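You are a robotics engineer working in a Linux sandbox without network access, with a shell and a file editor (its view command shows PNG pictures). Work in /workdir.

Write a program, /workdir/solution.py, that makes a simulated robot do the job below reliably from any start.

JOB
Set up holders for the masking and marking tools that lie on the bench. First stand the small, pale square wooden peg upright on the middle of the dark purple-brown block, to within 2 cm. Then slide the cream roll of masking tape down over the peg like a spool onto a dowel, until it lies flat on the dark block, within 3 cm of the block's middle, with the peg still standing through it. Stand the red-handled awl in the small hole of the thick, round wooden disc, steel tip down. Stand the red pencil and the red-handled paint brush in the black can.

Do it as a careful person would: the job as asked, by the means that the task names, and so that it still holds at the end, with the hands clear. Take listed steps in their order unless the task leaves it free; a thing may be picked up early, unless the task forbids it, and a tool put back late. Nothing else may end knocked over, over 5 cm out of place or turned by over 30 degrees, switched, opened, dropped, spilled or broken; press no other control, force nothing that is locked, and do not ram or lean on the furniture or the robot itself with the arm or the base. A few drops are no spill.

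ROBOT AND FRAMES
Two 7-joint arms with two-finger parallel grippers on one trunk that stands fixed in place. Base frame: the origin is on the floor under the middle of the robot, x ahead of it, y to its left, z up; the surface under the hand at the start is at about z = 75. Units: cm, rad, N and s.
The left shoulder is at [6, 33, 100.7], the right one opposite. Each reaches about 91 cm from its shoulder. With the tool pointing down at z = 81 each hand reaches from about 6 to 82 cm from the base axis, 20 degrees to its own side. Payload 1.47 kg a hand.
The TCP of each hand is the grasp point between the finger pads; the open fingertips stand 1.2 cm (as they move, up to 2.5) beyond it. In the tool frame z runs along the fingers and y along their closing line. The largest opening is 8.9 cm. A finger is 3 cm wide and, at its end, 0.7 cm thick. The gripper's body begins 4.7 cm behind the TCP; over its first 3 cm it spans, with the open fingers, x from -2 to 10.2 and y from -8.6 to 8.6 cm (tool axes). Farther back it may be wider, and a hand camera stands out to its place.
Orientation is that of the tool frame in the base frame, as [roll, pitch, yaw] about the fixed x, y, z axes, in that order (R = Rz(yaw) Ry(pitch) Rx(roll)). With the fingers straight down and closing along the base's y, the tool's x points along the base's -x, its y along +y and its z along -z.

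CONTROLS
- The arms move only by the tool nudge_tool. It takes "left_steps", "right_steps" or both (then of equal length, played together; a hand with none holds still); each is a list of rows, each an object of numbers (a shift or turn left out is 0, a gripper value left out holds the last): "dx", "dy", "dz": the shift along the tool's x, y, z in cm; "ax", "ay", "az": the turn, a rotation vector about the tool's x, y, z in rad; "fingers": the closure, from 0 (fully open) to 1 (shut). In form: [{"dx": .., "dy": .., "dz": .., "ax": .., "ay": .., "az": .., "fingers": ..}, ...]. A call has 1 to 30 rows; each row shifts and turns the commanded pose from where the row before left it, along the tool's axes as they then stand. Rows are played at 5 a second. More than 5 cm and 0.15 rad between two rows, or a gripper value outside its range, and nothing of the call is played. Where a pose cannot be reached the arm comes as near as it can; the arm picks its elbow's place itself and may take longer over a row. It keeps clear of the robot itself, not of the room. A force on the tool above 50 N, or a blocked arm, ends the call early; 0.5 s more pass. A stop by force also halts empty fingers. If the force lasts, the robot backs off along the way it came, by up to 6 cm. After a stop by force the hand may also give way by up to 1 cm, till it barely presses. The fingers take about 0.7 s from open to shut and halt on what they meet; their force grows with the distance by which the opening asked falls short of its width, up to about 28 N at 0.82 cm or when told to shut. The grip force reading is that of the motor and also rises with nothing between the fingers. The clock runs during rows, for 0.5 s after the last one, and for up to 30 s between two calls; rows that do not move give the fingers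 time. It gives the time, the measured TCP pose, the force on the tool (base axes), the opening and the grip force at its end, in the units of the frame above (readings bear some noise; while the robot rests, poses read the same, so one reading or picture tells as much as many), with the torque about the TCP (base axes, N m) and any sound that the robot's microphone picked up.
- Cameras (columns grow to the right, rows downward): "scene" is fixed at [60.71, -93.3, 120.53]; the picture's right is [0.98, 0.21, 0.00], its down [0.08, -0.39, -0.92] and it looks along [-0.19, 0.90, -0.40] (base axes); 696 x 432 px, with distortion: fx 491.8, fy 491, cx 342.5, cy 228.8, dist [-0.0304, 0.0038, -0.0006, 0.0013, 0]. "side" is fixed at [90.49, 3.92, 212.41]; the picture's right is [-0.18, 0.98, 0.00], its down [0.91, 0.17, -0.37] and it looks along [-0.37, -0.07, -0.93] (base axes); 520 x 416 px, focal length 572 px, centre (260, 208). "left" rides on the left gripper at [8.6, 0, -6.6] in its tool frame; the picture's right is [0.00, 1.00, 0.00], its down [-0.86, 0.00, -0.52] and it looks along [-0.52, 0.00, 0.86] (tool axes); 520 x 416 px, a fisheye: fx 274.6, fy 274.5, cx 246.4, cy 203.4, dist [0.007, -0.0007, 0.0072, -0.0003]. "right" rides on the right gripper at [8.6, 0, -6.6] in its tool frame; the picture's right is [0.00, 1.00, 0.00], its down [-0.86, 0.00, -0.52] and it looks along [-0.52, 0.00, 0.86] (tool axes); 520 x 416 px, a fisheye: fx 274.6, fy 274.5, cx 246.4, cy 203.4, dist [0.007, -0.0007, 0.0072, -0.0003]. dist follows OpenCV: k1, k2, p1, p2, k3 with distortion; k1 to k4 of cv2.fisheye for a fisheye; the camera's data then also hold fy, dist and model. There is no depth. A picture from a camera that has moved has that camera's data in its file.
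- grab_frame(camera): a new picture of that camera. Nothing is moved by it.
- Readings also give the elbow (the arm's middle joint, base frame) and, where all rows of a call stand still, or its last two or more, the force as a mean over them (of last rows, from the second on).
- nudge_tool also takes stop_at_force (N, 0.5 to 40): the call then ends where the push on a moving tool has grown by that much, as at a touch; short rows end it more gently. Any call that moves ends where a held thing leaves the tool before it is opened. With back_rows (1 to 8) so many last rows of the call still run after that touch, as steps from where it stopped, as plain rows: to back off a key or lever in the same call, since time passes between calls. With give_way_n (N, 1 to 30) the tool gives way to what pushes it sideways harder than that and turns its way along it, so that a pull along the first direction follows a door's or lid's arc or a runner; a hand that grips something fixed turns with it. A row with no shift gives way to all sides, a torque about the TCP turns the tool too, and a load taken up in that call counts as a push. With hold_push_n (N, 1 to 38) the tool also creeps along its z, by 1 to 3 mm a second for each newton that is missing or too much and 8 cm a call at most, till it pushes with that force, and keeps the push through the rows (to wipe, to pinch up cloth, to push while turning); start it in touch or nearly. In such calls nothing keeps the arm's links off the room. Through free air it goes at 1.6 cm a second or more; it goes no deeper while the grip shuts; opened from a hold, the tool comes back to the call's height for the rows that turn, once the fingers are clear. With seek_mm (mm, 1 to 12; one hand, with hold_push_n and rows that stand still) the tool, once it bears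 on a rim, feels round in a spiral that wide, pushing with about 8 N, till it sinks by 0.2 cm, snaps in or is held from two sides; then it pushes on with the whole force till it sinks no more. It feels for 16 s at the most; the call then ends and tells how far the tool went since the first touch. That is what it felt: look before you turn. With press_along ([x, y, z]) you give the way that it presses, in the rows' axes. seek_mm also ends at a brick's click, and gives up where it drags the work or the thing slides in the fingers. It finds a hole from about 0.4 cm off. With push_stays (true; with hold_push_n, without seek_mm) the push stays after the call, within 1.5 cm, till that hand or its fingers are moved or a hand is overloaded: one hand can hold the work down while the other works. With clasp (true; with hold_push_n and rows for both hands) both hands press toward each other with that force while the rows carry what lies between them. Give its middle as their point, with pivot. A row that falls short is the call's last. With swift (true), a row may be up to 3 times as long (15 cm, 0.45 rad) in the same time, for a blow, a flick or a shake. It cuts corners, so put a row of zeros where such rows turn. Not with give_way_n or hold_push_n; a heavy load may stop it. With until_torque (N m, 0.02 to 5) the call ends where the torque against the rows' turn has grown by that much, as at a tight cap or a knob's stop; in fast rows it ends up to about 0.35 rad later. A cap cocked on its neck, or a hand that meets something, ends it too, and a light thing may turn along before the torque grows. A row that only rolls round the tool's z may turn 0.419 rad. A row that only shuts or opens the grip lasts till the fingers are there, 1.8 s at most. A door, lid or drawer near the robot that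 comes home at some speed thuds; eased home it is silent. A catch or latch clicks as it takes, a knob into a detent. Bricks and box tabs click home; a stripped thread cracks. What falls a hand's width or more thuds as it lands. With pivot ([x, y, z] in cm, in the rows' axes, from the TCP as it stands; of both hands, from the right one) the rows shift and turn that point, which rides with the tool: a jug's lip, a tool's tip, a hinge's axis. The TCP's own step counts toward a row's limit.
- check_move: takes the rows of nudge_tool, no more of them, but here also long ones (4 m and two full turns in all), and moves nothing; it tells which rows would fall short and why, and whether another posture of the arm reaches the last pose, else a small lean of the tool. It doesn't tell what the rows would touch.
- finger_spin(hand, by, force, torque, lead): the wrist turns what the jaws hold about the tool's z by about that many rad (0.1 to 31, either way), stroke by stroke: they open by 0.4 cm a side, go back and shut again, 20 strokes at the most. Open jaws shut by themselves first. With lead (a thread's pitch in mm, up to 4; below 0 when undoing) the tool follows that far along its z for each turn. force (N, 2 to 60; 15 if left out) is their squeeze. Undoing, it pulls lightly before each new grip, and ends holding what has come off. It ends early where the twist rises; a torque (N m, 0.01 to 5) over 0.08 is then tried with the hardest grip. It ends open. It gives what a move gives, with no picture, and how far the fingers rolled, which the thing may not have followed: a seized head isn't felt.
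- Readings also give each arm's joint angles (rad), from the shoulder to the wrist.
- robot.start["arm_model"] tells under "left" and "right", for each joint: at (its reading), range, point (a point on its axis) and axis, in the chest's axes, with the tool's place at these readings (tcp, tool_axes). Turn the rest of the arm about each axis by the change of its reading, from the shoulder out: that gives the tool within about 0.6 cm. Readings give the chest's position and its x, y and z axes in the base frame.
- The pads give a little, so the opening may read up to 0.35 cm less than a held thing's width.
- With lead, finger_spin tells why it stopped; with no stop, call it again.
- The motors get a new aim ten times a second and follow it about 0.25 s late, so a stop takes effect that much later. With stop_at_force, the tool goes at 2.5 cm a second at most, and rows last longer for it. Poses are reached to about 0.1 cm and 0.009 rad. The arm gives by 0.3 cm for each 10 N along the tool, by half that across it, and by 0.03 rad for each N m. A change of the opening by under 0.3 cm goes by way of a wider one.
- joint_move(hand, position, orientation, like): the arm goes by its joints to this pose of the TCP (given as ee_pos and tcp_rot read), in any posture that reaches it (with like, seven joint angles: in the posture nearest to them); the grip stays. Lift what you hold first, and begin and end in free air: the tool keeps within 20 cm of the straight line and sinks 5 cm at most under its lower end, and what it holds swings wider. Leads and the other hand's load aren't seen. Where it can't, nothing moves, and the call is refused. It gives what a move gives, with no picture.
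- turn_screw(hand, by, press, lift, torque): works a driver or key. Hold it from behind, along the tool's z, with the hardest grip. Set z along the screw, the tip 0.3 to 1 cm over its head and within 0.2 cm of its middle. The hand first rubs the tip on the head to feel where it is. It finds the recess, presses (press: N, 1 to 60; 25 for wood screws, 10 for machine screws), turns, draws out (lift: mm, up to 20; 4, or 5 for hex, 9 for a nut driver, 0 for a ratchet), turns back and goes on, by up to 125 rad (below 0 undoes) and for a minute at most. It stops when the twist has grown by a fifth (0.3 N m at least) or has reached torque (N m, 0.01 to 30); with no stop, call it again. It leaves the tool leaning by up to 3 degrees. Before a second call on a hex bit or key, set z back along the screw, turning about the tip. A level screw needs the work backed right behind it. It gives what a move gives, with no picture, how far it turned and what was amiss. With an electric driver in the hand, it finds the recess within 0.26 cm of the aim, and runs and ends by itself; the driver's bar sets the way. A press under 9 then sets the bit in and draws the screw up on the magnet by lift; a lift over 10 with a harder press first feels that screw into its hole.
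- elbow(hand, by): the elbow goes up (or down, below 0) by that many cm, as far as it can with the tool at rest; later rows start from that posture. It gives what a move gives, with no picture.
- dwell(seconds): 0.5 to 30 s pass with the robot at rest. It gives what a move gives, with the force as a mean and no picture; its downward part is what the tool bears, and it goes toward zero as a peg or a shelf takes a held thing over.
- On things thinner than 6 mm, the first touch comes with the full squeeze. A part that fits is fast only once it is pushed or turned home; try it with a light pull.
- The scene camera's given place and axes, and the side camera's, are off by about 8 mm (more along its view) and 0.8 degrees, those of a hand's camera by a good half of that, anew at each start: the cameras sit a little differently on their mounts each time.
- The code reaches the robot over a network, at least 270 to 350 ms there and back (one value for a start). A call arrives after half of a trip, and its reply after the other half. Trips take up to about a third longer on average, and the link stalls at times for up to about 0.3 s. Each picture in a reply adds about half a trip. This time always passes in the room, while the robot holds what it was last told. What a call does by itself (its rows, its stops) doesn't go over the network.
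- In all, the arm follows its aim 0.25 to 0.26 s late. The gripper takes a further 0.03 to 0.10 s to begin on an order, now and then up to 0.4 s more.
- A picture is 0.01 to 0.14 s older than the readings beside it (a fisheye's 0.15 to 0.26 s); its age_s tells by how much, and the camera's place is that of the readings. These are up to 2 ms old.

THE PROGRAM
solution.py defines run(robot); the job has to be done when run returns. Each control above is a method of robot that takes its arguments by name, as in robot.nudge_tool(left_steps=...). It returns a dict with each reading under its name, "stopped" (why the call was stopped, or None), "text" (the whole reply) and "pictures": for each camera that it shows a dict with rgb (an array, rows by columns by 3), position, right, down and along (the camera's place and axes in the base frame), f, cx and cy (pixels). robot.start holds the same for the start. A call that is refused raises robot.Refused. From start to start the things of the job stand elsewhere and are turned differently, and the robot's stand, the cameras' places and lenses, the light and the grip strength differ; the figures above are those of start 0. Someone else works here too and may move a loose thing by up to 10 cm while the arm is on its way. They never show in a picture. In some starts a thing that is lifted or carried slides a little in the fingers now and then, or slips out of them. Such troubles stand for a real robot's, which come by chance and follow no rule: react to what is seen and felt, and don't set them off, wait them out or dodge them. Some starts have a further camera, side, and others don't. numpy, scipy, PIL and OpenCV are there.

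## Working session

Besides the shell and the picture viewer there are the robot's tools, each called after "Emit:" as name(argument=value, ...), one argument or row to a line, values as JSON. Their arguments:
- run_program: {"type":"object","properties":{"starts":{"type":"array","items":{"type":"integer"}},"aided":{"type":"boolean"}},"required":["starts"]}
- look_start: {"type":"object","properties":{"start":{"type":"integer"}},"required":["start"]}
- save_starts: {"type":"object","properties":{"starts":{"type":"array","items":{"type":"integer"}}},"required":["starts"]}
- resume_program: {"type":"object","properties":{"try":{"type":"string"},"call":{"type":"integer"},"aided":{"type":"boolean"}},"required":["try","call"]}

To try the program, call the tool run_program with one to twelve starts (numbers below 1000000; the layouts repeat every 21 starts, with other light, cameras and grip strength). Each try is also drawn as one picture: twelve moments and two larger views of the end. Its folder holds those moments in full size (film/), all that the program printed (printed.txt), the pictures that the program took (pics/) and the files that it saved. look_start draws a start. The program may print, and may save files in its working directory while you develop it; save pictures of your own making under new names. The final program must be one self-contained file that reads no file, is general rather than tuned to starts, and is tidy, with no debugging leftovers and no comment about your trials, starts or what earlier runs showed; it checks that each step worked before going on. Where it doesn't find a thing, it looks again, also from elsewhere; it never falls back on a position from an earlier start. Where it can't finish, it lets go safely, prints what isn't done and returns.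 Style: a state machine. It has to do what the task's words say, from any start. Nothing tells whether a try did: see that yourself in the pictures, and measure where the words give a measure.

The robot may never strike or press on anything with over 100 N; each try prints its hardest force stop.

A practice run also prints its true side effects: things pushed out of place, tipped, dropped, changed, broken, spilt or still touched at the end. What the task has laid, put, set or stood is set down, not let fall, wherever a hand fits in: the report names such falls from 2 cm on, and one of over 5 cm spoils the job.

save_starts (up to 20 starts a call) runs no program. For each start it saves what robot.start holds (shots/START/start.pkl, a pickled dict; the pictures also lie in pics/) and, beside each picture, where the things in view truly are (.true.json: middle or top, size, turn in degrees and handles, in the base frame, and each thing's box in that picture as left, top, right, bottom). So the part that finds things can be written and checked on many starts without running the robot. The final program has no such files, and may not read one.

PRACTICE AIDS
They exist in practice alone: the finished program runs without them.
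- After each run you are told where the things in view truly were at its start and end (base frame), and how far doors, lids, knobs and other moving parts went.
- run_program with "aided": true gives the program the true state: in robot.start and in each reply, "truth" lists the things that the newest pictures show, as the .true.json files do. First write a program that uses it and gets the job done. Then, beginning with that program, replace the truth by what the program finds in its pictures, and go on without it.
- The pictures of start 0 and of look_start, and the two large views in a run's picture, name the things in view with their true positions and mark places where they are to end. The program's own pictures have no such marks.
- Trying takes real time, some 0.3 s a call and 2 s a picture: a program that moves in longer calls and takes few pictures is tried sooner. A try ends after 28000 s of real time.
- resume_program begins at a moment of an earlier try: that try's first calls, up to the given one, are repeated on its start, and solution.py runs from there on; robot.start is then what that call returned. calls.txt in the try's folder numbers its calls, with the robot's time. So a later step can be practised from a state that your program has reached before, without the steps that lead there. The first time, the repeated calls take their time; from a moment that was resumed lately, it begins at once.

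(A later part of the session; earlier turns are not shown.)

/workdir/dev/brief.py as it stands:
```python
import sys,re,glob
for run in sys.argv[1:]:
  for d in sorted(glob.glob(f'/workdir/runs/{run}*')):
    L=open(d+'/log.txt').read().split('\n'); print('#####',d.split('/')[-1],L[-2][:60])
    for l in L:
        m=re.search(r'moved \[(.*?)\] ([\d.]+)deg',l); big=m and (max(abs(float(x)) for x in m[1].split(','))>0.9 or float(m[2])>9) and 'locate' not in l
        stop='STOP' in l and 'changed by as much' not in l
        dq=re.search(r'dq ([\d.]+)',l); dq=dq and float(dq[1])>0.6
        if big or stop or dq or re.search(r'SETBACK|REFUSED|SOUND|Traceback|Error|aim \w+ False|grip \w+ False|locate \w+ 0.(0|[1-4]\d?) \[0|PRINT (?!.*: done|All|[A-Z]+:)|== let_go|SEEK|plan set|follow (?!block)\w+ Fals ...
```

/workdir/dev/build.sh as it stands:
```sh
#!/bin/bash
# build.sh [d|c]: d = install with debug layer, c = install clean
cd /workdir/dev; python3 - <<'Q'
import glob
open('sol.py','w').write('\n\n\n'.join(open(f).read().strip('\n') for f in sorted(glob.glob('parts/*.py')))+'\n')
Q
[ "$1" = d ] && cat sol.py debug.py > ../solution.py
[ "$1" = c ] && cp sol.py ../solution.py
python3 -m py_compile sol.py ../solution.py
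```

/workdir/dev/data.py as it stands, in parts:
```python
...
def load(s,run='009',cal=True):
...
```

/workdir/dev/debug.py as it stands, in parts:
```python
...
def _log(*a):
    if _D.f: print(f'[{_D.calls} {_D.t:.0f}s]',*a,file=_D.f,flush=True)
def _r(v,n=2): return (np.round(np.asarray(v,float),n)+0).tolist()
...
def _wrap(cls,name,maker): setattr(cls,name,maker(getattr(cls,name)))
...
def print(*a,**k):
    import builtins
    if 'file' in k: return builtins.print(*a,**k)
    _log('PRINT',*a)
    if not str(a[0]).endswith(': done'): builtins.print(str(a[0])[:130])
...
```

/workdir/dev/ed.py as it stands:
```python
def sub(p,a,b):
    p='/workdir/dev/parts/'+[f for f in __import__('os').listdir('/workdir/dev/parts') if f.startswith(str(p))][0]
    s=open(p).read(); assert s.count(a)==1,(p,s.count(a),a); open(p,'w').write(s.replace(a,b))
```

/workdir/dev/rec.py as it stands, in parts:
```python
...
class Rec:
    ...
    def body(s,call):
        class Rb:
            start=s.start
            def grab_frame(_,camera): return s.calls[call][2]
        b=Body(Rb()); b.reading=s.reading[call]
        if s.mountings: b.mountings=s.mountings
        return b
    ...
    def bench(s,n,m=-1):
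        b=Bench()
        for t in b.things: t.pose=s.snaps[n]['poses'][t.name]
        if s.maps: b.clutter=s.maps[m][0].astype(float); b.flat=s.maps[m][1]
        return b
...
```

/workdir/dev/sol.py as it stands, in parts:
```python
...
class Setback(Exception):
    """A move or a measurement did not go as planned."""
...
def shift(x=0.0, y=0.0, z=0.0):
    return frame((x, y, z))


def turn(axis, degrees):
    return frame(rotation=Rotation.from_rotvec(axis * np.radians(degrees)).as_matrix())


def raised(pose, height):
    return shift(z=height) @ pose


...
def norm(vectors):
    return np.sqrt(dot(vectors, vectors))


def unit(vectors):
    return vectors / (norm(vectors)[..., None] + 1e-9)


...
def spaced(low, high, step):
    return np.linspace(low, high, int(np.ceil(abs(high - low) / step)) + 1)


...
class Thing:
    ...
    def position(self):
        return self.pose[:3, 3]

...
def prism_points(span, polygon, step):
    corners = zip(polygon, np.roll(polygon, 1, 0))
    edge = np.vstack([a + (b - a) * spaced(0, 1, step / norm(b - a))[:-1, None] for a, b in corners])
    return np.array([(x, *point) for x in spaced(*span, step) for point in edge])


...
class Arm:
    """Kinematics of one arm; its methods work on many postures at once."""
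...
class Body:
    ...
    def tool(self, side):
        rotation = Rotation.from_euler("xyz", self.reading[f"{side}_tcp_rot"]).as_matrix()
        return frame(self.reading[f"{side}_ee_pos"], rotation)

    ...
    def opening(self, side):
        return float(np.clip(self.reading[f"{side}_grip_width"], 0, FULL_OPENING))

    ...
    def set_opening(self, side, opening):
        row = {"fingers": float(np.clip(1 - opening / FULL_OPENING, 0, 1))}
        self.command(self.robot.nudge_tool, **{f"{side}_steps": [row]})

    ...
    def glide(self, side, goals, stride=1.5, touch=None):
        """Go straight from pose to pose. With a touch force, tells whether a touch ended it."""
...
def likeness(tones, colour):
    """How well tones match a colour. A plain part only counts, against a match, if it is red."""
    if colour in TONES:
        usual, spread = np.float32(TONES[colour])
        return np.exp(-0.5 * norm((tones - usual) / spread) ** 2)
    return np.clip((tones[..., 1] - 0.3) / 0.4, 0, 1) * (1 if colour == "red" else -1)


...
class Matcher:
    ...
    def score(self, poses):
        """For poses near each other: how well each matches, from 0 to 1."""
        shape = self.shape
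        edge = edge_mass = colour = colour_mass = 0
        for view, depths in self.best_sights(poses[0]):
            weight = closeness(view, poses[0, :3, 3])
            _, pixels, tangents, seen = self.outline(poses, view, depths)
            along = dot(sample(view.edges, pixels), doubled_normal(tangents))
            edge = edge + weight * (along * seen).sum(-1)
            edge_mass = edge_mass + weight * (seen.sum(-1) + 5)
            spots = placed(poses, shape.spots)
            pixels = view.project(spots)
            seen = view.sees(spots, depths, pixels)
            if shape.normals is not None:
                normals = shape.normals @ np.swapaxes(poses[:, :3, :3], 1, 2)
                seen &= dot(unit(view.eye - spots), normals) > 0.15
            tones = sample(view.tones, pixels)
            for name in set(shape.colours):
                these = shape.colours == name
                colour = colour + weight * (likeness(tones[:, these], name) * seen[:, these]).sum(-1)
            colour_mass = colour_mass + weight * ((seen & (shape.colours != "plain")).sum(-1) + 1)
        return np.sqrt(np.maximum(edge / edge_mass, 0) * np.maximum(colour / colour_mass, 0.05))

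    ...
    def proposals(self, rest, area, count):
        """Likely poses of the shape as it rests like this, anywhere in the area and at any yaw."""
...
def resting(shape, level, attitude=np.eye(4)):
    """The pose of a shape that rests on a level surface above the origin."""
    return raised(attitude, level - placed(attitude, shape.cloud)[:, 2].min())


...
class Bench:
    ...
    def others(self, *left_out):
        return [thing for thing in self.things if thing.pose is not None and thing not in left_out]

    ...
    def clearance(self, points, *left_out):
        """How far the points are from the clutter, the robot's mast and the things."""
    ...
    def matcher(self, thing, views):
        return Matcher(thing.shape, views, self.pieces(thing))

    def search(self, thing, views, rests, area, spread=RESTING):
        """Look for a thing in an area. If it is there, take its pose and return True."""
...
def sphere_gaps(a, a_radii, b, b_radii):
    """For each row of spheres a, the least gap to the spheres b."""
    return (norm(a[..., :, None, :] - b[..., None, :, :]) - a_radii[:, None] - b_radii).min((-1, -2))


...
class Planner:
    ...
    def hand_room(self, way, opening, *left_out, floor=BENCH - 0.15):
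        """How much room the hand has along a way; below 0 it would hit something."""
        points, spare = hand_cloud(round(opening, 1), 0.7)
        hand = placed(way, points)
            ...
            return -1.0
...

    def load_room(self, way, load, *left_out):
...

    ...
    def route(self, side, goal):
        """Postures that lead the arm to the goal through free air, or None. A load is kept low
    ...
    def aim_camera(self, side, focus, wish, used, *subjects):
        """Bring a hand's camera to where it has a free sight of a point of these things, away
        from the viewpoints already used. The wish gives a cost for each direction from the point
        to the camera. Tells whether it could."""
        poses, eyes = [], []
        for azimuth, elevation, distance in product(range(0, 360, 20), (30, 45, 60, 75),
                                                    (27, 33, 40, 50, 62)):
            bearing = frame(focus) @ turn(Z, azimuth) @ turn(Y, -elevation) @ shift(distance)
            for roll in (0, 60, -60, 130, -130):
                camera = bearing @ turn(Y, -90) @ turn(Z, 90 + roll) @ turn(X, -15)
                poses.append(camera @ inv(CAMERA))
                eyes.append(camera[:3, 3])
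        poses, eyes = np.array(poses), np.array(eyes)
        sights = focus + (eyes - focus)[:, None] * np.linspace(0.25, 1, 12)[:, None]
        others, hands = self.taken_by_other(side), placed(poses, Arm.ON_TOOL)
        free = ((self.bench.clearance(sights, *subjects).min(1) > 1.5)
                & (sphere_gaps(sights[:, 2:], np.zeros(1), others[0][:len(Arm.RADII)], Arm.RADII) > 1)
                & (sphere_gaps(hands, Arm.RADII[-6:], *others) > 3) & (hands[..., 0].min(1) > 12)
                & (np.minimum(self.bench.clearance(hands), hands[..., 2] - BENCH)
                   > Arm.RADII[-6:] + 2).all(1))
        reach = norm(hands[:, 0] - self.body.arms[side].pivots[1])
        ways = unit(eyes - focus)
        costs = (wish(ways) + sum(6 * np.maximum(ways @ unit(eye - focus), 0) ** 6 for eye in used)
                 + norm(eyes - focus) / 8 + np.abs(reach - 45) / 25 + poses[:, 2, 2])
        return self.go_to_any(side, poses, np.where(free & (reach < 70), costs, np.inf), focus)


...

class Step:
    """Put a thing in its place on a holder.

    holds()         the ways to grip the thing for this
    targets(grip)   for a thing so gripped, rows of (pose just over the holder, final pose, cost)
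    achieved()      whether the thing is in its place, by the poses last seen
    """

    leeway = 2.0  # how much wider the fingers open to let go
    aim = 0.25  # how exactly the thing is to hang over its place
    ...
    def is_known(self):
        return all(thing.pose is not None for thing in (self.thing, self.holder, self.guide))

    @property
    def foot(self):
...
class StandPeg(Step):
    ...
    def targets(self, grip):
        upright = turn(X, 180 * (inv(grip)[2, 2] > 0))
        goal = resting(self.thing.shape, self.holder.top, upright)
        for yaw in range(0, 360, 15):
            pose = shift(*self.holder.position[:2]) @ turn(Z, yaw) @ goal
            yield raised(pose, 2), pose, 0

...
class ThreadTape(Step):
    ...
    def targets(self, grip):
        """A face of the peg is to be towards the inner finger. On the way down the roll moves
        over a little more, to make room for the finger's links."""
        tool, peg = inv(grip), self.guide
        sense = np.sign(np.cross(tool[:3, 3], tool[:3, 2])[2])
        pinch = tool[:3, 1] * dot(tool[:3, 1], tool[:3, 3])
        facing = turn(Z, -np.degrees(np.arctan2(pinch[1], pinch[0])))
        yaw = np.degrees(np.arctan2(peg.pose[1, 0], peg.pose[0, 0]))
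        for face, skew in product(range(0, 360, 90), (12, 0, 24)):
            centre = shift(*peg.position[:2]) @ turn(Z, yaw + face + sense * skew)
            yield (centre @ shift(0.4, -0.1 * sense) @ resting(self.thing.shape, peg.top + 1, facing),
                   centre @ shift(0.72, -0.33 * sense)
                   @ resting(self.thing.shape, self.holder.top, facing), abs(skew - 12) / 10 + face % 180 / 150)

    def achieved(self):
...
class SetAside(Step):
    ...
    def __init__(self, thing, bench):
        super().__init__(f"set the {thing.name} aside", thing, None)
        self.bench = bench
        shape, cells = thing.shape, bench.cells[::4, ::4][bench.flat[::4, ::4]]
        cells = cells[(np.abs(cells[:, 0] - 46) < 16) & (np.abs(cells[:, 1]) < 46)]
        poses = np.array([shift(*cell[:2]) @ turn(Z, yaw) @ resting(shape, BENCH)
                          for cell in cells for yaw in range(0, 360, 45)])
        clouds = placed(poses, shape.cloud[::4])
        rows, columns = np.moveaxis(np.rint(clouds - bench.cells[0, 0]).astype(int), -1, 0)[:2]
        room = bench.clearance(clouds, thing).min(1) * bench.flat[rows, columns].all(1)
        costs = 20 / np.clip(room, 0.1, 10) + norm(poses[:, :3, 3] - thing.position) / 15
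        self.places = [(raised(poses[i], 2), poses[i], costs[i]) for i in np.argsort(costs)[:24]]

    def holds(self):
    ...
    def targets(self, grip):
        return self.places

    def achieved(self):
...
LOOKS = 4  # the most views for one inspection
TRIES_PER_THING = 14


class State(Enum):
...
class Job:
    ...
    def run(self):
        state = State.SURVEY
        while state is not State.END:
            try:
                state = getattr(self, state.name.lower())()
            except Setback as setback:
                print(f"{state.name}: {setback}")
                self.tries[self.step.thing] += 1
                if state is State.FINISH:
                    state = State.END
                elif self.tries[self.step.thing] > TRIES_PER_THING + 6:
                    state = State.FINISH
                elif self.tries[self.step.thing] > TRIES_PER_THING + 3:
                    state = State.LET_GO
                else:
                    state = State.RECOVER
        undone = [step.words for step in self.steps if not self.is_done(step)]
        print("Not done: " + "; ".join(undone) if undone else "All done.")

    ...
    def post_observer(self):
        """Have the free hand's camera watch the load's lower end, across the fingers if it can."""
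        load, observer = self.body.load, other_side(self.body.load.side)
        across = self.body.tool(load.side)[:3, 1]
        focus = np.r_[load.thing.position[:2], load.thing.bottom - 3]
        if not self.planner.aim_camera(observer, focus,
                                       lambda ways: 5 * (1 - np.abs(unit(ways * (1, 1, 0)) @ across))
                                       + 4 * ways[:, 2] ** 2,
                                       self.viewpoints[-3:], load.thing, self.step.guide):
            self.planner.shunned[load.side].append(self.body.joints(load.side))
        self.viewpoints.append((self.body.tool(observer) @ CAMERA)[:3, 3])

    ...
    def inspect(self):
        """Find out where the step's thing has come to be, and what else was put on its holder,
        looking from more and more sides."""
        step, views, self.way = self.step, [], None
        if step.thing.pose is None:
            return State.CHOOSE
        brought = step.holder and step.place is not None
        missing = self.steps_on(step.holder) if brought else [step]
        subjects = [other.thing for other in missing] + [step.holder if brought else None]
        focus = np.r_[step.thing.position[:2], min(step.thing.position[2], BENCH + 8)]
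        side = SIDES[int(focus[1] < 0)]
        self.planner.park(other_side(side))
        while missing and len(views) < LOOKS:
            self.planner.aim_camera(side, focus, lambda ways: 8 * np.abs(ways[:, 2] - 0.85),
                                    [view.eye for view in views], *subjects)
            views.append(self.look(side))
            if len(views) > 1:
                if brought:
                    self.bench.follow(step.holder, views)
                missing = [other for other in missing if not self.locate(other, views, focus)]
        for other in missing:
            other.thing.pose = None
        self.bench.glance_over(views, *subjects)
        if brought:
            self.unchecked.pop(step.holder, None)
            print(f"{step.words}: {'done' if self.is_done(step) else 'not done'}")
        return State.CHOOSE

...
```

```bash
cd /workdir; cp solution.py dev/solution_013.py; cd dev; python3 brief.py 013 | cut -c1-220 | head -150
```

```text
##### 013_start300 [231 534s] PRINT All done.
[145 319s]  #41 search pencil True (0.8, [0.29, 0.72, 0.8]) moved [9.21, 0.43, 0.0] 0.2deg at [75.42, -20.41, 75.38]
[145 319s]  #42 follow pencil True (0.34, [0.34, 0.72, 0.8]) moved [9.21, 0.43, 0.0] 0.2deg at [75.42, -20.41, 75.38]
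[145 319s] !! SETBACK the pencil is not where it was
[196 452s]    joint right 0  p [66.97, -11.41, 108.81] F [0.2, 0.4, -0.1] w 2.47 dq 1.39 q[-0.5, 0.7, 1.3, 2.1, 0.6, -1.1, -1.0]   
##### 013_start301 [213 506s] PRINT All done.
[176 413s] REFUSED joint_move it found no way there; nothing moved [0.2, 0.0, -0.2, 2.4, 0.4, -0.3, -0.8] [65.0, -34.0, 103.0]
[177 413s] REFUSED joint_move it found no way there; nothing moved [-0.3, -0.1, 0.3, 2.5, 0.2, -0.3, -0.6] [61.0, -34.0, 101.0]
[178 413s] REFUSED joint_move it found no way there; nothing moved [-0.1, -0.1, 0.0, 2.5, -0.1, -0.3, -0.5] [62.0, -37.0, 102.0]
##### 013_start302 [251 588s] PRINT All done.
[103 227s]  #28 follow pencil False (0.34, [0.25, 0.34, 0.34]) moved [0.0, 0.0, 0.0] 0.0deg at [58.68, -32.06, 75.38]
[105 234s]  #30 follow awl False (0.0, [0.53, 0.54, 0.57]) moved [0.0, 0.0, 0.0] 0.0deg at [52.45, -6.96, 75.5]
[105 234s] !! SETBACK the awl is not where it was
[111 248s]  #32 search awl True (0.8, [0.6, 0.8, 0.8]) moved [7.75, 4.51, 0.0] 7.5deg at [60.2, -2.45, 75.5]
[195 448s]    joint right 0  p [56.36, -41.4, 100.59] F [0.0, -0.4, 0.3] w 0.02 dq 1.18 q[0.1, -0.2, -0.1, 2.3, -1.2, 0.7, -0.4] STOP stopped (right hand): the held thing left the tool; the commanded 
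[195 448s] !! SETBACK the right arm did not arrive: stopped (right hand): the held thing left the tool; the commanded pose is now the measured one
[201 457s]  #54 search brush True (0.75, [0.57, 0.74, 0.75]) moved [3.67, -3.29, -20.92] 157.4deg at [63.69, -40.95, 75.6]
[218 508s] REFUSED joint_move it found no way there; nothing moved [1.1, 0.2, -0.5, 2.4, 0.7, -0.9, -0.3] [61.0, -17.0, 109.0]
[219 512s]    joint right 0  p [60.72, -16.57, 108.81] F [0.4, 0.9, -0.2] w 2.4 dq 1.30 q[-0.6, 0.6, 1.4, 2.3, 0.7, -1.3, -1.0]   
##### 013_start303 [217 510s] PRINT All done.
[186 434s]    joint right 0  p [63.02, -16.88, 108.8] F [-0.6, -0.1, -0.9] w 2.48 dq 1.00 q[0.6, 0.3, -0.7, 2.2, -0.9, -1.1, 0.6]   
##### 013_start304 [215 504s] PRINT All done.
##### 013_start305 [242 551s] PRINT All done.
[51 112s]  #11 grip peg True [0.29, 0.39, 0.39] moved [0.12, -0.06, -1.79] 0.8deg at [30.26, 5.51, 88.6]
[51 112s] !! SETBACK the peg has slid in the fingers
[129 284s] !! SETBACK the awl stopped 1.6 cm over its place
[136 297s]  #41 grip awl True [0.36, 0.66, 0.65] moved [0.49, 0.73, -1.55] 7.1deg at [42.21, -19.22, 91.28]
[136 297s] !! SETBACK the awl has slid in the fingers
##### 013_start306 [215 516s] PRINT All done.
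##### 013_start307 [215 502s] PRINT All done.
##### 013_start308 [221 508s] PRINT All done.
##### 013_start309 [244 555s] PRINT All done.
[51 113s]  #11 grip peg True [0.4, 0.59, 0.59] moved [-0.13, -0.02, -2.13] 1.3deg at [31.72, 7.56, 88.34]
[51 113s] !! SETBACK the peg has slid in the fingers
[84 185s]    joint left 0  p [35.93, 4.65, 96.9] F [-0.2, 0.4, -0.5] w 0.0 dq 0.04 q[0.2, 0.1, 0.1, 2.1, 0.8, 1.5, -2.3] STOP stopped (left hand): the held thing left the tool; the commanded pose is n
[84 185s] !! SETBACK the left arm did not arrive: stopped (left hand): the held thing left the tool; the commanded pose is now the measured one
[91 195s]  #21 search tape True (0.82, [0.38, 0.44, 0.82]) moved [6.14, 10.88, -18.32] 28.5deg at [38.44, 18.15, 76.25]
##### 013_start310 [237 554s] PRINT All done.
[148 331s]    nudge right 8  p [69.53, -31.9, 81.39] F [0.7, 0.6, 1.2] w 0.0  STOP stopped in row 2 (right hand): the held thing left the tool; the commanded pose is now the measured one  
[148 331s] !! SETBACK the right hand was stopped: stopped in row 2 (right hand): the held thing left the tool; the commanded pose is now the measured one
[155 344s]  #40 search pencil True (0.82, [0.44, 0.76, 0.82]) moved [-0.22, -0.55, -3.8] 0.1deg at [68.86, -26.37, 75.38]
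[201 464s] REFUSED joint_move it found no way there; nothing moved [0.5, 0.0, -0.2, 2.4, 0.5, -0.2, 0.6] [62.0, -22.0, 102.0]
##### 013_start311 [247 575s] PRINT All done.
[192 436s]    nudge right 8  p [40.54, -53.56, 87.59] F [-0.2, 0.5, 1.7] w 0.02  STOP stopped in row 7 (right hand): the held thing left the tool; the commanded pose is now the measured one  
[192 436s] !! SETBACK the right hand was stopped: stopped in row 7 (right hand): the held thing left the tool; the commanded pose is now the measured one
[198 444s]  #53 search brush True (0.68, [0.46, 0.68, 0.68]) moved [-0.59, 0.13, -9.98] 3.0deg at [45.94, -55.41, 75.6]
```

View /workdir/runs/013_start309/film.png

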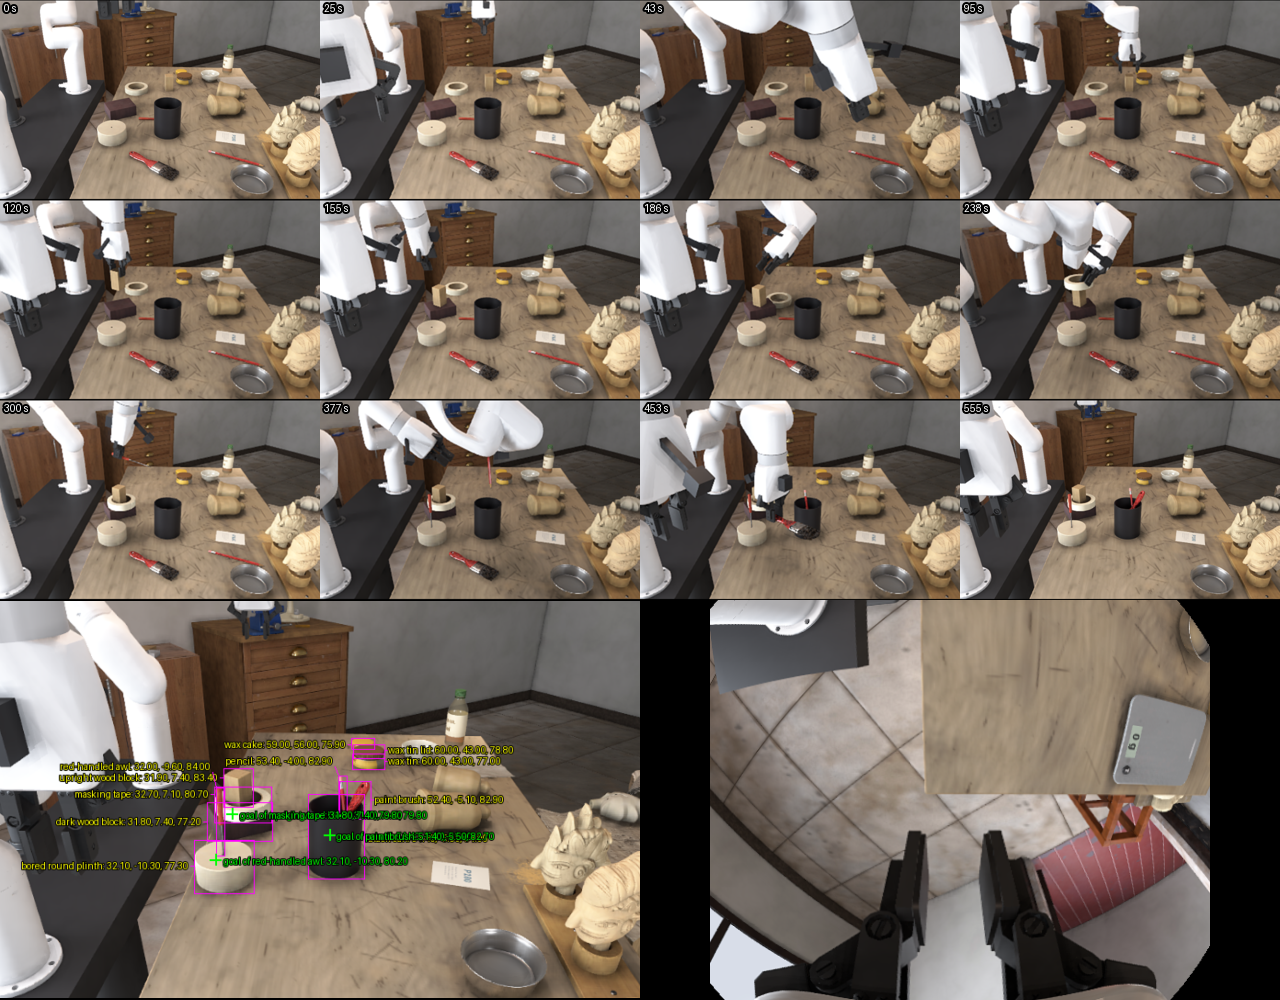

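```bash
cd /workdir/dev; awk 'length>100{print FILENAME":"FNR": "$0}' parts/*.py; python3 - <<'Q'
import ast,re,collections
src=open('sol.py').read(); t=ast.parse(src)
words=collections.Counter(re.findall(r'[A-Za-z_]\w*',src))
for n in ast.walk(t):
    names=[]
    if isinstance(n,(ast.FunctionDef,ast.ClassDef)): names=[n.name]
    elif isinstance(n,(ast.Import,ast.ImportFrom)): names=[a.asname or a.name for a in n.names]
    elif isinstance(n,ast.Name) and isinstance(n.ctx,ast.Store): names=[n.id]
    elif isinstance(n,ast.Attribute) and isinstance(n.ctx,ast.Store): names=[n.attr]
    for x in names:
        if words[x]<2: print('once',x)
for f in ast.walk(t):
    if isinstance(f,ast.FunctionDef):
        st={n.id for n in ast.walk(f) if isinstance(n,ast.Name) and isinstance(n.ctx,ast.Store)}|{a.arg for a in f.args.args}
        ld={n.id for n in ast.walk(f) if isinstance(n,ast.Name) and isinstance(n.ctx,ast.Load)}
        if st-ld-{'_','self'}: print(f.name,st-ld-{'_','self'})
Q
cat ed.py
```

```text
parts/30_body.py:40:     edge = np.vstack([a + (b - a) * spaced(0, 1, step / norm(b - a))[:-1, None] for a, b in corners])
parts/50_fitting.py:54:                 colour = colour + weight * (likeness(tones[:, these], name) * seen[:, these]).sum(-1)
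parts/60_bench.py:42:         self.flat = ndimage.binary_erosion(ndimage.binary_closing(known, iterations=2), iterations=3)
parts/60_bench.py:79:             for proposal, twin in product(matcher.proposals(rest, area, 3), thing.shape.look_alikes):
parts/70_planner.py:12:     return (norm(a[..., :, None, :] - b[..., None, :, :]) - a_radii[:, None] - b_radii).min((-1, -2))
parts/70_planner.py:143:                 room = min(self.hand_room(way, hold.opening, thing), self.load_room(way[:2], load) + 0.5)
parts/70_planner.py:254:             options = self.options(side, [(poses[i, None], costs[i]) for i in order[first:first + 60]])
parts/70_planner.py:289:                 & (sphere_gaps(sights[:, 2:], np.zeros(1), others[0][:len(Arm.RADII)], Arm.RADII) > 1)
parts/80_steps.py:132:             yield (centre @ shift(0.4, -0.1 * sense) @ resting(self.thing.shape, peg.top + 1, facing),
parts/80_steps.py:134:                    @ resting(self.thing.shape, self.holder.top, facing), abs(skew - 12) / 10 + face % 180 / 150)
parts/80_steps.py:179:         return turn(Y, 90 - lean) @ shift(-self.thing.shape.length / 2) @ turn(Z, 180 * (not head_up))
parts/80_steps.py:211:         yaws = np.array([shift(*can.position[:2], floor) @ turn(Z, yaw) for yaw in range(0, 360, 8)])
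parts/90_job.py:277:                                        lambda ways: 5 * (1 - np.abs(unit(ways * (1, 1, 0)) @ across))
once __getitem__
once choose
once inspect
once recover
once let_go
once finish
sharpen {'views'}
targets {'grip'}
targets {'grip'}
def sub(p,a,b):
    p='/workdir/dev/parts/'+[f for f in __import__('os').listdir('/workdir/dev/parts') if f.startswith(str(p))][0]
    s=open(p).read(); assert s.count(a)==1,(p,s.count(a),a); open(p,'w').write(s.replace(a,b))
```

```bash
cd /workdir/runs/013_start305; sed -n '/\[11[0-9] /,/\[15[0-9] /p' log.txt | cut -c1-260 | head -70
```

```text
[110 244s]    nudge left 8 {'stop_at_force': 5} p [42.73, -7.18, 80.5] F [0.2, -1.2, 0.1] w 2.78    
[111 244s]  #32 follow awl True [0.77] moved [0.05, 0.06, 0.0] 0.0deg at [47.53, -7.02, 75.5] x[1.0, 0.0, 0.0]
[111 244s] == grasp stand the awl in the disc
[112 247s]    nudge left 7 {'stop_at_force': 4} p [42.91, -6.93, 78.0] F [-0.7, -0.5, 0.2] w 2.78    
[113 250s]    nudge left 10 {'stop_at_force': 2.5} p [42.55, -7.03, 77.5] F [-0.1, 0.8, 0.0] w 2.78  STOP stopped in row 10 (left hand): the force on the tool changed by as much as was asked; the commanded pose now lies on the row's line, as far along as the t
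[114 251s]    nudge left 1  p [42.55, -7.04, 77.62] F [0.0, 0.2, -0.1] w 2.78    
[115 252s]    nudge left 1  p [42.54, -7.03, 77.61] F [0.2, -0.3, -0.1] w 1.04    
[116 254s]    nudge left 4  p [42.79, -7.08, 80.57] F [0.1, 0.2, -0.5] w 1.04    
[117 256s]    nudge left 8  p [42.72, -7.0, 91.58] F [-0.1, -0.1, 0.0] w 1.04    
[117 256s]  grip [-4.8, 0.0, 2.09] x [-1.0, 0.0, 0.0] z [0.0, 0.0, -1.0] goal [42.73, -7.01, 77.59]
[117 256s] == carry stand the awl in the disc
[118 260s]    joint left 0  p [35.21, -13.31, 93.85] F [0.3, 0.3, -0.6] w 1.04 dq 0.08 q[0.6, 0.4, 0.2, 1.8, 0.8, 1.3, -2.3]   
[119 262s]    joint left 0  p [42.7, -18.1, 97.63] F [0.3, 0.3, 0.3] w 1.04 dq 0.04 q[0.4, 0.7, 0.2, 1.7, 1.5, 1.5, -2.3]   
[119 262s] == align stand the awl in the disc
[120 266s]    joint right 0  p [49.03, -32.59, 95.0] F [-0.2, -0.2, -0.3] w 6.08 dq 0.01 q[-0.3, 0.4, 0.0, 1.7, 0.5, 1.8, -0.4]   
[120 266s]  aim right True d 27 dir [0.66, -0.56, 0.5]
[122 266s]  #33 grip awl True [0.69, 0.7, 0.7] moved [-0.09, -0.27, 0.05] 1.9deg at [41.59, -20.18, 92.87] x[-0.01, -0.03, -1.0]
[122 266s]  #34 follow disc True [0.59] moved [-0.09, -0.03, 0.0] 0.0deg at [41.59, -19.95, 77.3] x[1.0, 0.0, 0.0] z[0.0, 0.0, 1.0]
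[123 273s]    nudge left 5 {'stop_at_force': 5} p [42.71, -18.05, 92.68] F [0.3, -0.1, 0.3] w 1.04    
[125 273s]  #35 grip awl True [0.72, 0.73, 0.73] moved [0.01, 0.01, -0.02] 0.7deg at [41.61, -19.94, 87.83] x[0.0, 0.02, -1.0]
[125 273s]  #36 search disc False [0.56, 0.26, 0.24] moved [0.0, 0.0, 0.0] 0.0deg at [41.59, -19.95, 77.3] x[1.0, 0.0, 0.0] z[0.0, 0.0, 1.0]
[125 273s]  #37 follow disc True [0.56, 0.56, 0.26, 0.24] moved [-0.04, 0.02, 0.0] 0.0deg at [41.56, -19.94, 77.3] x[1.0, 0.0, 0.0] z[0.0, 0.0, 1.0]
[125 273s]   tip left ([-0.84, 0.54, 0.0], np.float64(0.13))
[125 273s]   tip right ([0.65, 0.76, 0.0], np.float64(0.01))
[126 278s]    nudge left 2 {'stop_at_force': 5} p [42.81, -18.06, 92.57] F [0.2, -0.1, 0.2] w 1.04    
[128 278s]  #38 grip awl True [0.73, 0.73, 0.72] moved [0.0, 0.03, -0.06] 0.3deg at [41.7, -20.0, 87.69] x[0.0, 0.0, -1.0]
[128 278s]  #39 search disc False [0.57, 0.25, 0.21] moved [0.0, 0.0, 0.0] 0.0deg at [41.69, -19.92, 77.3] x[1.0, 0.0, 0.0] z[0.0, 0.0, 1.0]
[128 278s]  #40 follow disc True [0.56, 0.57, 0.25, 0.21] moved [-0.12, -0.01, 0.0] 0.0deg at [41.57, -19.93, 77.3] x[1.0, 0.0, 0.0] z[0.0, 0.0, 1.0]
[128 278s]   tip left ([-0.84, 0.55, 0.0], np.float64(-0.06))
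[128 278s]   tip right ([0.66, 0.76, 0.0], np.float64(-0.03))
[128 278s]  grip [-4.83, -0.04, 2.33] x [-1.0, 0.0, 0.02] z [-0.02, 0.01, -1.0] goal [42.8, -18.02, 88.88]
[128 278s]  cpu 9
[128 278s] == lower stand the awl in the disc
[129 284s]    nudge left 10 {'stop_at_force': 3} p [42.86, -18.01, 90.43] F [0.0, -0.5, 0.5] w 1.04  STOP stopped in row 9 (left hand): the force on the tool changed by as much as was asked; the commanded pose now lies on the row's line, as far along as the to
[129 284s] !! SETBACK the awl stopped 1.6 cm over its place
[129 284s] PRINT LOWER: the awl stopped 1.6 cm over its place
[129 284s] == recover stand the awl in the disc
[130 286s]    nudge left 5  p [42.78, -17.75, 97.73] F [0.2, -0.4, -0.5] w 1.04    
[130 286s] == carry stand the awl in the disc
[131 289s]    joint right 0  p [30.03, -52.98, 108.02] F [0.6, 1.2, 0.3] w 6.08 dq 0.01 q[-0.5, -0.6, -0.2, 2.2, -0.1, 1.5, -0.6]   
[132 291s]    joint left 0  p [42.85, -18.02, 97.73] F [0.9, -0.6, 0.3] w 1.04 dq 0.03 q[0.4, 0.6, 0.2, 1.7, 1.5, 1.5, -2.3]   
[132 291s] == align stand the awl in the disc
[133 295s]    joint right 0  p [34.61, -26.06, 109.89] F [0.1, -0.3, 0.3] w 6.08 dq 0.00 q[0.5, -0.7, 0.1, 2.4, -0.5, 1.5, -1.5]   
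[134 297s]    joint right 0  p [30.07, -10.46, 102.4] F [-0.5, 1.0, -0.1] w 6.08 dq 0.02 q[1.2, -0.4, 0.0, 2.4, -0.6, 1.5, -2.3]   
[134 297s]  aim right True d 33 dir [-0.66, 0.24, 0.71]
[136 297s]  #41 grip awl True [0.36, 0.66, 0.65] moved [0.49, 0.73, -1.55] 7.1deg at [42.21, -19.22, 91.28] x[-0.05, -0.11, -0.99]
[136 297s] !! SETBACK the awl has slid in the fingers
[136 297s] PRINT ALIGN: the awl has slid in the fingers
[136 297s] == recover stand the awl in the disc
[136 297s] == carry stand the awl in the disc
[137 301s]    joint right 0  p [34.74, -14.41, 110.64] F [-0.1, 0.6, -0.2] w 6.08 dq 0.03 q[1.1, -0.5, -0.1, 2.2, -0.6, 1.5, -2.2]   
[138 303s]    joint right 0  p [38.32, -35.34, 108.62] F [0.4, -0.2, 0.5] w 6.08 dq 0.01 q[0.4, -0.5, -0.2, 2.2, -0.4, 1.5, -2.2]   
[139 305s]    joint right 0  p [30.04, -52.94, 107.97] F [-0.1, 0.7, 0.0] w 6.08 dq 0.01 q[-0.3, -0.6, -0.3, 2.2, -0.1, 1.5, -2.1]   
[140 307s]    joint left 0  p [42.07, -19.47, 99.3] F [0.2, -0.4, -0.3] w 1.04 dq 0.03 q[0.5, 0.6, 0.2, 1.7, 1.4, 1.4, -2.2]   
[140 307s] == align stand the awl in the disc
[141 310s]    joint right 0  p [39.39, -38.05, 88.57] F [0.0, 0.7, 0.5] w 6.08 dq 0.01 q[-0.7, 0.2, -0.1, 2.3, 0.9, 1.6, -1.8]   
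[141 310s]  aim right True d 27 dir [0.15, -0.85, 0.5]
[143 310s]  #42 grip awl True [0.65, 0.67, 0.67] moved [-0.16, -0.2, 0.09] 1.2deg at [41.58, -20.14, 92.88] x[-0.01, -0.01, -1.0]
[143 310s]  #43 follow disc True [0.63] moved [0.02, 0.07, 0.0] 0.0deg at [41.71, -19.89, 77.3] x[1.0, 0.0, 0.0] z[0.0, 0.0, 1.0]
[144 316s]    nudge left 5 {'stop_at_force': 5} p [41.9, -19.28, 94.39] F [-0.4, -0.5, -0.7] w 1.04    
[146 316s]  #44 grip awl True [0.67, 0.68, 0.68] moved [0.07, 0.11, -0.06] 0.5deg at [41.61, -19.8, 87.86] x[0.0, 0.0, -1.0]
[146 316s]  #45 follow disc True [0.6] moved [-0.03, 0.07, 0.0] 0.0deg at [41.68, -19.82, 77.3] x[1.0, 0.0, 0.0] z[0.0, 0.0, 1.0]
[146 316s]   tip left ([-0.84, 0.54, 0.0], np.float64(0.2))
[146 316s]   tip right ([0.99, 0.17, 0.0], np.float64(0.03))
[147 320s]    nudge left 2 {'stop_at_force': 5} p [42.04, -19.61, 94.25] F [0.1, -0.1, -1.2] w 1.04    
[149 320s]  #46 grip awl True [0.69, 0.69, 0.69] moved [-0.05, 0.0, 0.01] 0.3deg at [41.7, -20.11, 87.72] x[0.0, 0.0, -1.0]
[149 320s]  #47 follow disc True [0.6] moved [0.04, 0.17, 0.0] 0.0deg at [41.7, -19.95, 77.3] x[1.0, 0.0, 0.0] z[0.0, 0.0, 1.0]
[149 320s]   tip left ([-0.82, 0.57, 0.0], np.float64(-0.1))
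[149 320s]   tip right ([0.99, 0.17, 0.0], np.float64(0.08))
[149 320s]  grip [-6.35, -0.02, 1.63] x [-0.99, -0.01, 0.16] z [-0.16, 0.02, -0.99] goal [41.97, -19.6, 90.53]
```

```bash
cd /workdir/runs; python3 - <<'Q'
import glob,re,collections
S=collections.defaultdict(list); G=collections.defaultdict(list); L=collections.defaultdict(list); F=collections.defaultdict(list)
for f in sorted(glob.glob('01[23]_start*/log.txt')):
    seen=set()
    for l in open(f):
        m=re.search(r'#\d+ (search|grip|locate|follow) (\w+) (\S+) (\[.*?\]|\(.*?\]\))',l)
        if not m: continue
        sc=[float(x) for x in re.findall(r'\d\.\d+',m[4])]
        if m[1]=='search' and m[2] not in seen and sc: seen.add(m[2]); S[m[2]].append((max(sc),f[9:12]))
        if m[1]=='grip' and f.startswith('013'): G[m[2]].append((max(sc),f[9:12]))
        if m[1]=='locate' and sc and f.startswith('013'): L[m[2]].append((max(sc),f[9:12]))
        if m[1]=='follow' and sc and f.startswith('013'): F[m[2]].append((max(sc),f[9:12]))
for n,D in (('survey',S),('grip',G),('locate',L),('follow',F)):
    print(n)
    for k,v in D.items(): v.sort(); print('  ',k,len(v),' '.join(f'{a}@{b}' for a,b in v[:4]),'med',v[len(v)//2][0])
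Q
```

```text
survey
   can 24 0.71@210 0.71@304 0.72@222 0.72@306 med 0.74
   block 24 0.65@210 0.66@222 0.66@228 0.66@306 med 0.69
   disc 24 0.75@301 0.76@305 0.77@210 0.77@224 med 0.79
   tape 24 0.79@308 0.8@304 0.81@307 0.81@309 med 0.82
   peg 24 0.54@216 0.54@301 0.55@310 0.56@224 med 0.6
   brush 24 0.6@301 0.65@309 0.66@225 0.67@302 med 0.7
   pencil 24 0.73@229 0.74@300 0.74@305 0.76@216 med 0.78
   awl 24 0.74@210 0.74@224 0.74@229 0.74@301 med 0.75
grip
   peg 26 0.39@305 0.42@307 0.43@304 0.43@310 med 0.49
   tape 31 0.6@307 0.62@309 0.63@309 0.65@307 med 0.72
   awl 43 0.58@309 0.59@309 0.65@308 0.66@303 med 0.7
   pencil 25 0.52@301 0.65@302 0.66@301 0.72@302 med 0.76
   brush 31 0.54@303 0.54@305 0.54@309 0.54@311 med 0.58
locate
   peg 37 0.5@301 0.5@306 0.51@301 0.53@304 med 0.57
   tape 24 0.77@308 0.78@300 0.79@303 0.79@303 med 0.81
   awl 24 0.72@300 0.72@303 0.72@304 0.72@304 med 0.73
   pencil 26 0.58@311 0.6@309 0.62@306 0.62@310 med 0.79
   brush 12 0.53@303 0.54@301 0.61@305 0.61@307 med 0.66
follow
   peg 55 0.49@304 0.5@306 0.51@302 0.51@307 med 0.6
   block 61 0.34@302 0.36@304 0.37@301 0.38@300 med 0.57
   tape 26 0.71@307 0.76@307 0.77@303 0.77@306 med 0.82
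   awl 26 0.57@302 0.74@301 0.77@302 0.77@305 med 0.79
   disc 66 0.56@305 0.57@305 0.59@305 0.6@305 med 0.69
   pencil 29 0.34@302 0.62@304 0.67@301 0.77@300 med 0.82
   can 80 0.5@300 0.54@311 0.55@303 0.56@302 med 0.71
   brush 30 0.37@306 0.38@311 0.57@302 0.6@309 med 0.72
```

```bash
cd /workdir/dev; PYTHONPATH=. python3 - <<'Q'
from ed import sub
sub(30,'''    corners = zip(polygon, np.roll(polygon, 1, 0))
    edge = np.vstack([a + (b - a) * spaced(0, 1, step / norm(b - a))[:-1, None] for a, b in corners])
''','''    edge = np.vstack([a + (b - a) * spaced(0, 1, step / norm(b - a))[:-1, None]
                      for a, b in zip(polygon, np.roll(polygon, 1, 0))])
''')
sub(50,'''                these = shape.colours == name
                colour = colour + weight * (likeness(tones[:, these], name) * seen[:, these]).sum(-1)
''','''                these = shape.colours == name
                alike = likeness(tones[:, these], name) * seen[:, these]
                colour = colour + weight * alike.sum(-1)
''')
sub(60,'''        self.flat = ndimage.binary_erosion(ndimage.binary_closing(known, iterations=2), iterations=3)
''','''        filled = ndimage.binary_closing(known, iterations=2)
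        self.flat = ndimage.binary_erosion(filled, iterations=3)
''')
sub(60,'''            for proposal, twin in product(matcher.proposals(rest, area, 3), thing.shape.look_alikes):
''','''            proposals = matcher.proposals(rest, area, 3)
            for proposal, twin in product(proposals, thing.shape.look_alikes):
''')
sub(70,'''    return (norm(a[..., :, None, :] - b[..., None, :, :]) - a_radii[:, None] - b_radii).min((-1, -2))
''','''    distances = norm(a[..., :, None, :] - b[..., None, :, :])
    return (distances - a_radii[:, None] - b_radii).min((-1, -2))
''')
sub(70,'''                room = min(self.hand_room(way, hold.opening, thing), self.load_room(way[:2], load) + 0.5)
''','''                room = min(self.hand_room(way, hold.opening, thing),
                           self.load_room(way[:2], load) + 0.5)
''')
sub(70,'''            options = self.options(side, [(poses[i, None], costs[i]) for i in order[first:first + 60]])
''','''            batch = order[first:first + 60]
            options = self.options(side, [(poses[i, None], costs[i]) for i in batch])
''')
sub(70,'''        free = ((self.bench.clearance(sights, *subjects).min(1) > 1.5)
                & (sphere_gaps(sights[:, 2:], np.zeros(1), others[0][:len(Arm.RADII)], Arm.RADII) > 1)
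''','''        other_arm = others[0][:len(Arm.RADII)]
        free = ((self.bench.clearance(sights, *subjects).min(1) > 1.5)
                & (sphere_gaps(sights[:, 2:], np.zeros(1), other_arm, Arm.RADII) > 1)
''')
sub(80,'''        for face, skew in product(range(0, 360, 90), (12, 0, 24)):
            centre = shift(*peg.position[:2]) @ turn(Z, yaw + face + sense * skew)
            yield (centre @ shift(0.4, -0.1 * sense) @ resting(self.thing.shape, peg.top + 1, facing),
                   centre @ shift(0.72, -0.33 * sense)
                   @ resting(self.thing.shape, self.holder.top, facing), abs(skew - 12) / 10 + face % 180 / 150)
''','''        entry = shift(0.4, -0.1 * sense) @ resting(self.thing.shape, peg.top + 1, facing)
        goal = shift(0.72, -0.33 * sense) @ resting(self.thing.shape, self.holder.top, facing)
        for face, skew in product(range(0, 360, 90), (12, 0, 24)):
            centre = shift(*peg.position[:2]) @ turn(Z, yaw + face + sense * skew)
            yield centre @ entry, centre @ goal, abs(skew - 12) / 10 + face % 180 / 150
''')
sub(80,'''        return turn(Y, 90 - lean) @ shift(-self.thing.shape.length / 2) @ turn(Z, 180 * (not head_up))
''','''        on_its_end = shift(-self.thing.shape.length / 2) @ turn(Z, 0 if head_up else 180)
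        return turn(Y, 90 - lean) @ on_its_end
''')
sub(80,'''        yaws = np.array([shift(*can.position[:2], floor) @ turn(Z, yaw) for yaw in range(0, 360, 8)])
''','''        yaws = shift(*can.position[:2], floor) @ [turn(Z, yaw) for yaw in range(0, 360, 8)]
''')
sub(90,'''        if not self.planner.aim_camera(observer, focus,
                                       lambda ways: 5 * (1 - np.abs(unit(ways * (1, 1, 0)) @ across))
                                       + 4 * ways[:, 2] ** 2,
                                       self.viewpoints[-3:], load.thing, self.step.guide):
''','''
        def wish(ways):
            return 5 * (1 - np.abs(unit(ways * (1, 1, 0)) @ across)) + 4 * ways[:, 2] ** 2

        if not self.planner.aim_camera(observer, focus, wish, self.viewpoints[-3:], load.thing,
                                       self.step.guide):
''')
# the peg may be held by either end
sub(80,'''class Step:
    """Put''','''def held_end_up(grip):
    """The turn that brings uppermost the end of a thing from which the hand holds it."""
    return turn(X, 180 if inv(grip)[2, 2] > 0 else 0)


class Step:
    """Put''')
sub(80,'''        upright = turn(X, 180 * (inv(grip)[2, 2] > 0))
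        goal = resting(self.thing.shape, self.holder.top, upright)
''','''        goal = resting(self.thing.shape, self.holder.top, held_end_up(grip))
''')
sub(80,'''        self.places = [(raised(poses[i], 2), poses[i], costs[i]) for i in np.argsort(costs)[:24]]
''','''        self.places = [(poses[i], costs[i]) for i in np.argsort(costs)[:24]]
''')
sub(80,'''        return self.places
''','''        for pose, cost in self.places:
            goal = pose @ held_end_up(grip)
            yield raised(goal, 2), goal, cost
''')
sub(80,'''        self.bench = bench
        shape, cells''','''        shape, cells''')
sub(80,'''        return all(thing.pose is not None for thing in (self.thing, self.holder, self.guide))
''','''        return all(thing.pose is not None
                   for thing in (self.thing, self.holder, self.guide) if thing)
''')
sub(90,'''        if step.thing.pose is None:
            return State.CHOOSE
        brought''','''        if not step.is_known:
            return State.CHOOSE
        brought''')
sub(90,'''            except Setback as setback:
''','''            except (Setback, *NUMERIC_FAILURES) as setback:
''')
sub(90,'''TRIES_PER_THING = 14
''','''TRIES_PER_THING = 14
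NUMERIC_FAILURES = (ValueError, IndexError, cv2.error)  # what too little to measure may raise
''')
Q
bash build.sh; awk 'length>100{print FILENAME":"FNR": "$0}' sol.py; grep -n "self.bench" parts/80_steps.py; head -5 sol.py; python3 -c "import sys; print(sys.version)"; sed -n 1,200p rec.py
```

```text
"""Set up holders for the masking and marking tools on the bench.

The hand cameras survey the bench, calibrate themselves on its grain and map the clutter. Each
thing is then tracked by fitting a model of its outline and colours to the pictures. A state
machine (class Job) takes the steps in turn: plan, approach, grasp, carry, align, lower, release
3.13.15 (main, Aug  5 2026, 12:25:43) [GCC 15.3.0]
"""replay helper: R=Rec('010_start107'); R.view(call), R.snaps[n], R.bench(n)"""
import pickle,sys,glob,warnings; sys.path.insert(0,'/workdir/dev'); warnings.simplefilter('ignore')
from sol import *
import sol
class Rec:
    def __init__(s,name):
        s.dir=glob.glob('/workdir/runs/'+name)[0]; f=open(s.dir+'/rec.pkl','rb'); s.calls={}; s.snaps={}; s.maps=[]; s.reading={}
        while True:
            try: e=pickle.load(f)
            except EOFError: break
            if e[0]=='start': s.start=last=e[1]
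            elif e[0]=='call':
                s.calls[e[1]]=e[2:]
                if e[2]!='grab_frame': last=e[4]
                s.reading[e[1]]=last
            elif e[0]=='snap': s.snaps[e[1]]=dict(zip(('tag','calls','name','before','poses','mountings','load','truth'),e[2:]))
            else: s.maps.append(e[1:])
        s.mountings=list(s.snaps.values())[-1]['mountings'] if s.snaps else None
    def body(s,call):
        class Rb:
            start=s.start
            def grab_frame(_,camera): return s.calls[call][2]
        b=Body(Rb()); b.reading=s.reading[call]
        if s.mountings: b.mountings=s.mountings
        return b
    def view(s,call,things=[]):
        v=s.body(call).look(s.calls[call][1]['camera'],things); v.call=call; return v
    def views(s,n): return [s.view(c,s.bench(n).pieces()) for c in s.snaps[n]['calls']]
    def bench(s,n,m=-1):
        b=Bench()
        for t in b.things: t.pose=s.snaps[n]['poses'][t.name]
        if s.maps: b.clutter=s.maps[m][0].astype(float); b.flat=s.maps[m][1]
        return b
    def job(s,n,call,m=-1):
        class Rb: start=s.start
        j=Job(Rb()); b=s.bench(n,m); j.body.reading=s.reading[call]; j.body.mountings=s.mountings
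        for t in j.bench.things: t.pose=b[t.name].pose
        j.bench.clutter,j.bench.flat=b.clutter,b.flat
        l=s.snaps[n]['load']
        if l: j.body.load=Load(l[0],j.bench[l[1]],l[2])
        return j
def showmap(R,n,m,f):
    c=R.maps[m][0].astype(float); h=(c<0).sum(-1)
    im=cv2.applyColorMap(np.clip(h*18,0,255).astype(np.uint8),cv2.COLORMAP_JET); im[R.maps[m][1]&(h==0)]=(90,60,60)
    im=cv2.resize(im,None,fx=6,fy=6,interpolation=cv2.INTER_NEAREST)
    for t in R.bench(n).others():
        for p in t.cloud: cv2.circle(im,(int((p[1]-AREA[1][0]+.5)*6),int((p[0]-AREA[0][0]+.5)*6)),1,(255,255,255),-1)
    return im[::-1,::-1]
```

```bash
cd /workdir/dev; cat > inject.py <<'Q'
# ---- practice only: let each thing fall once somewhere on its carry
_G=np.random.default_rng(int(_os.getcwd().split('start')[-1])); _dropped=set()
def _travel(f):
    def g(s,side,route):
        l=s.body.load
        if l and l.side==side and l.thing.name not in _dropped:
            _dropped.add(l.thing.name); u=_G.uniform(.25,1.0)
            d=np.r_[0,np.cumsum(norm(np.diff(route,axis=0)))]; at=u*d[-1]
            q=np.array([np.interp(at,d,route[:,j]) for j in range(7)])
            f(s,side,np.vstack([route[d<at],q]))
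            if l.thing.name=='peg': s.body.glide(side,[s.body.tool(side)@turn(Y,_G.choice([-30,30]))])
            _log('INJECT',l.thing.name,f'u {u:.2f}',_r(l.thing.position,1),'bottom',_r(l.thing.bottom,1))
            s.body.set_opening(side,s.body.opening(side)+3); s.body.set_opening(side,0)
            raise Setback('x')
        return f(s,side,route)
    return g
_wrap(Planner,'travel',_travel)
_print=print
def print(*a,**k):
    if 'file' in k or str(a[0]).startswith(('All','Not','CRASH')): return _print(*a,**k)
    _log('PRINT',*a)
Q
cat sol.py debug.py inject.py > ../solution.py; python3 -m py_compile ../solution.py
```

```text
(no output)
```

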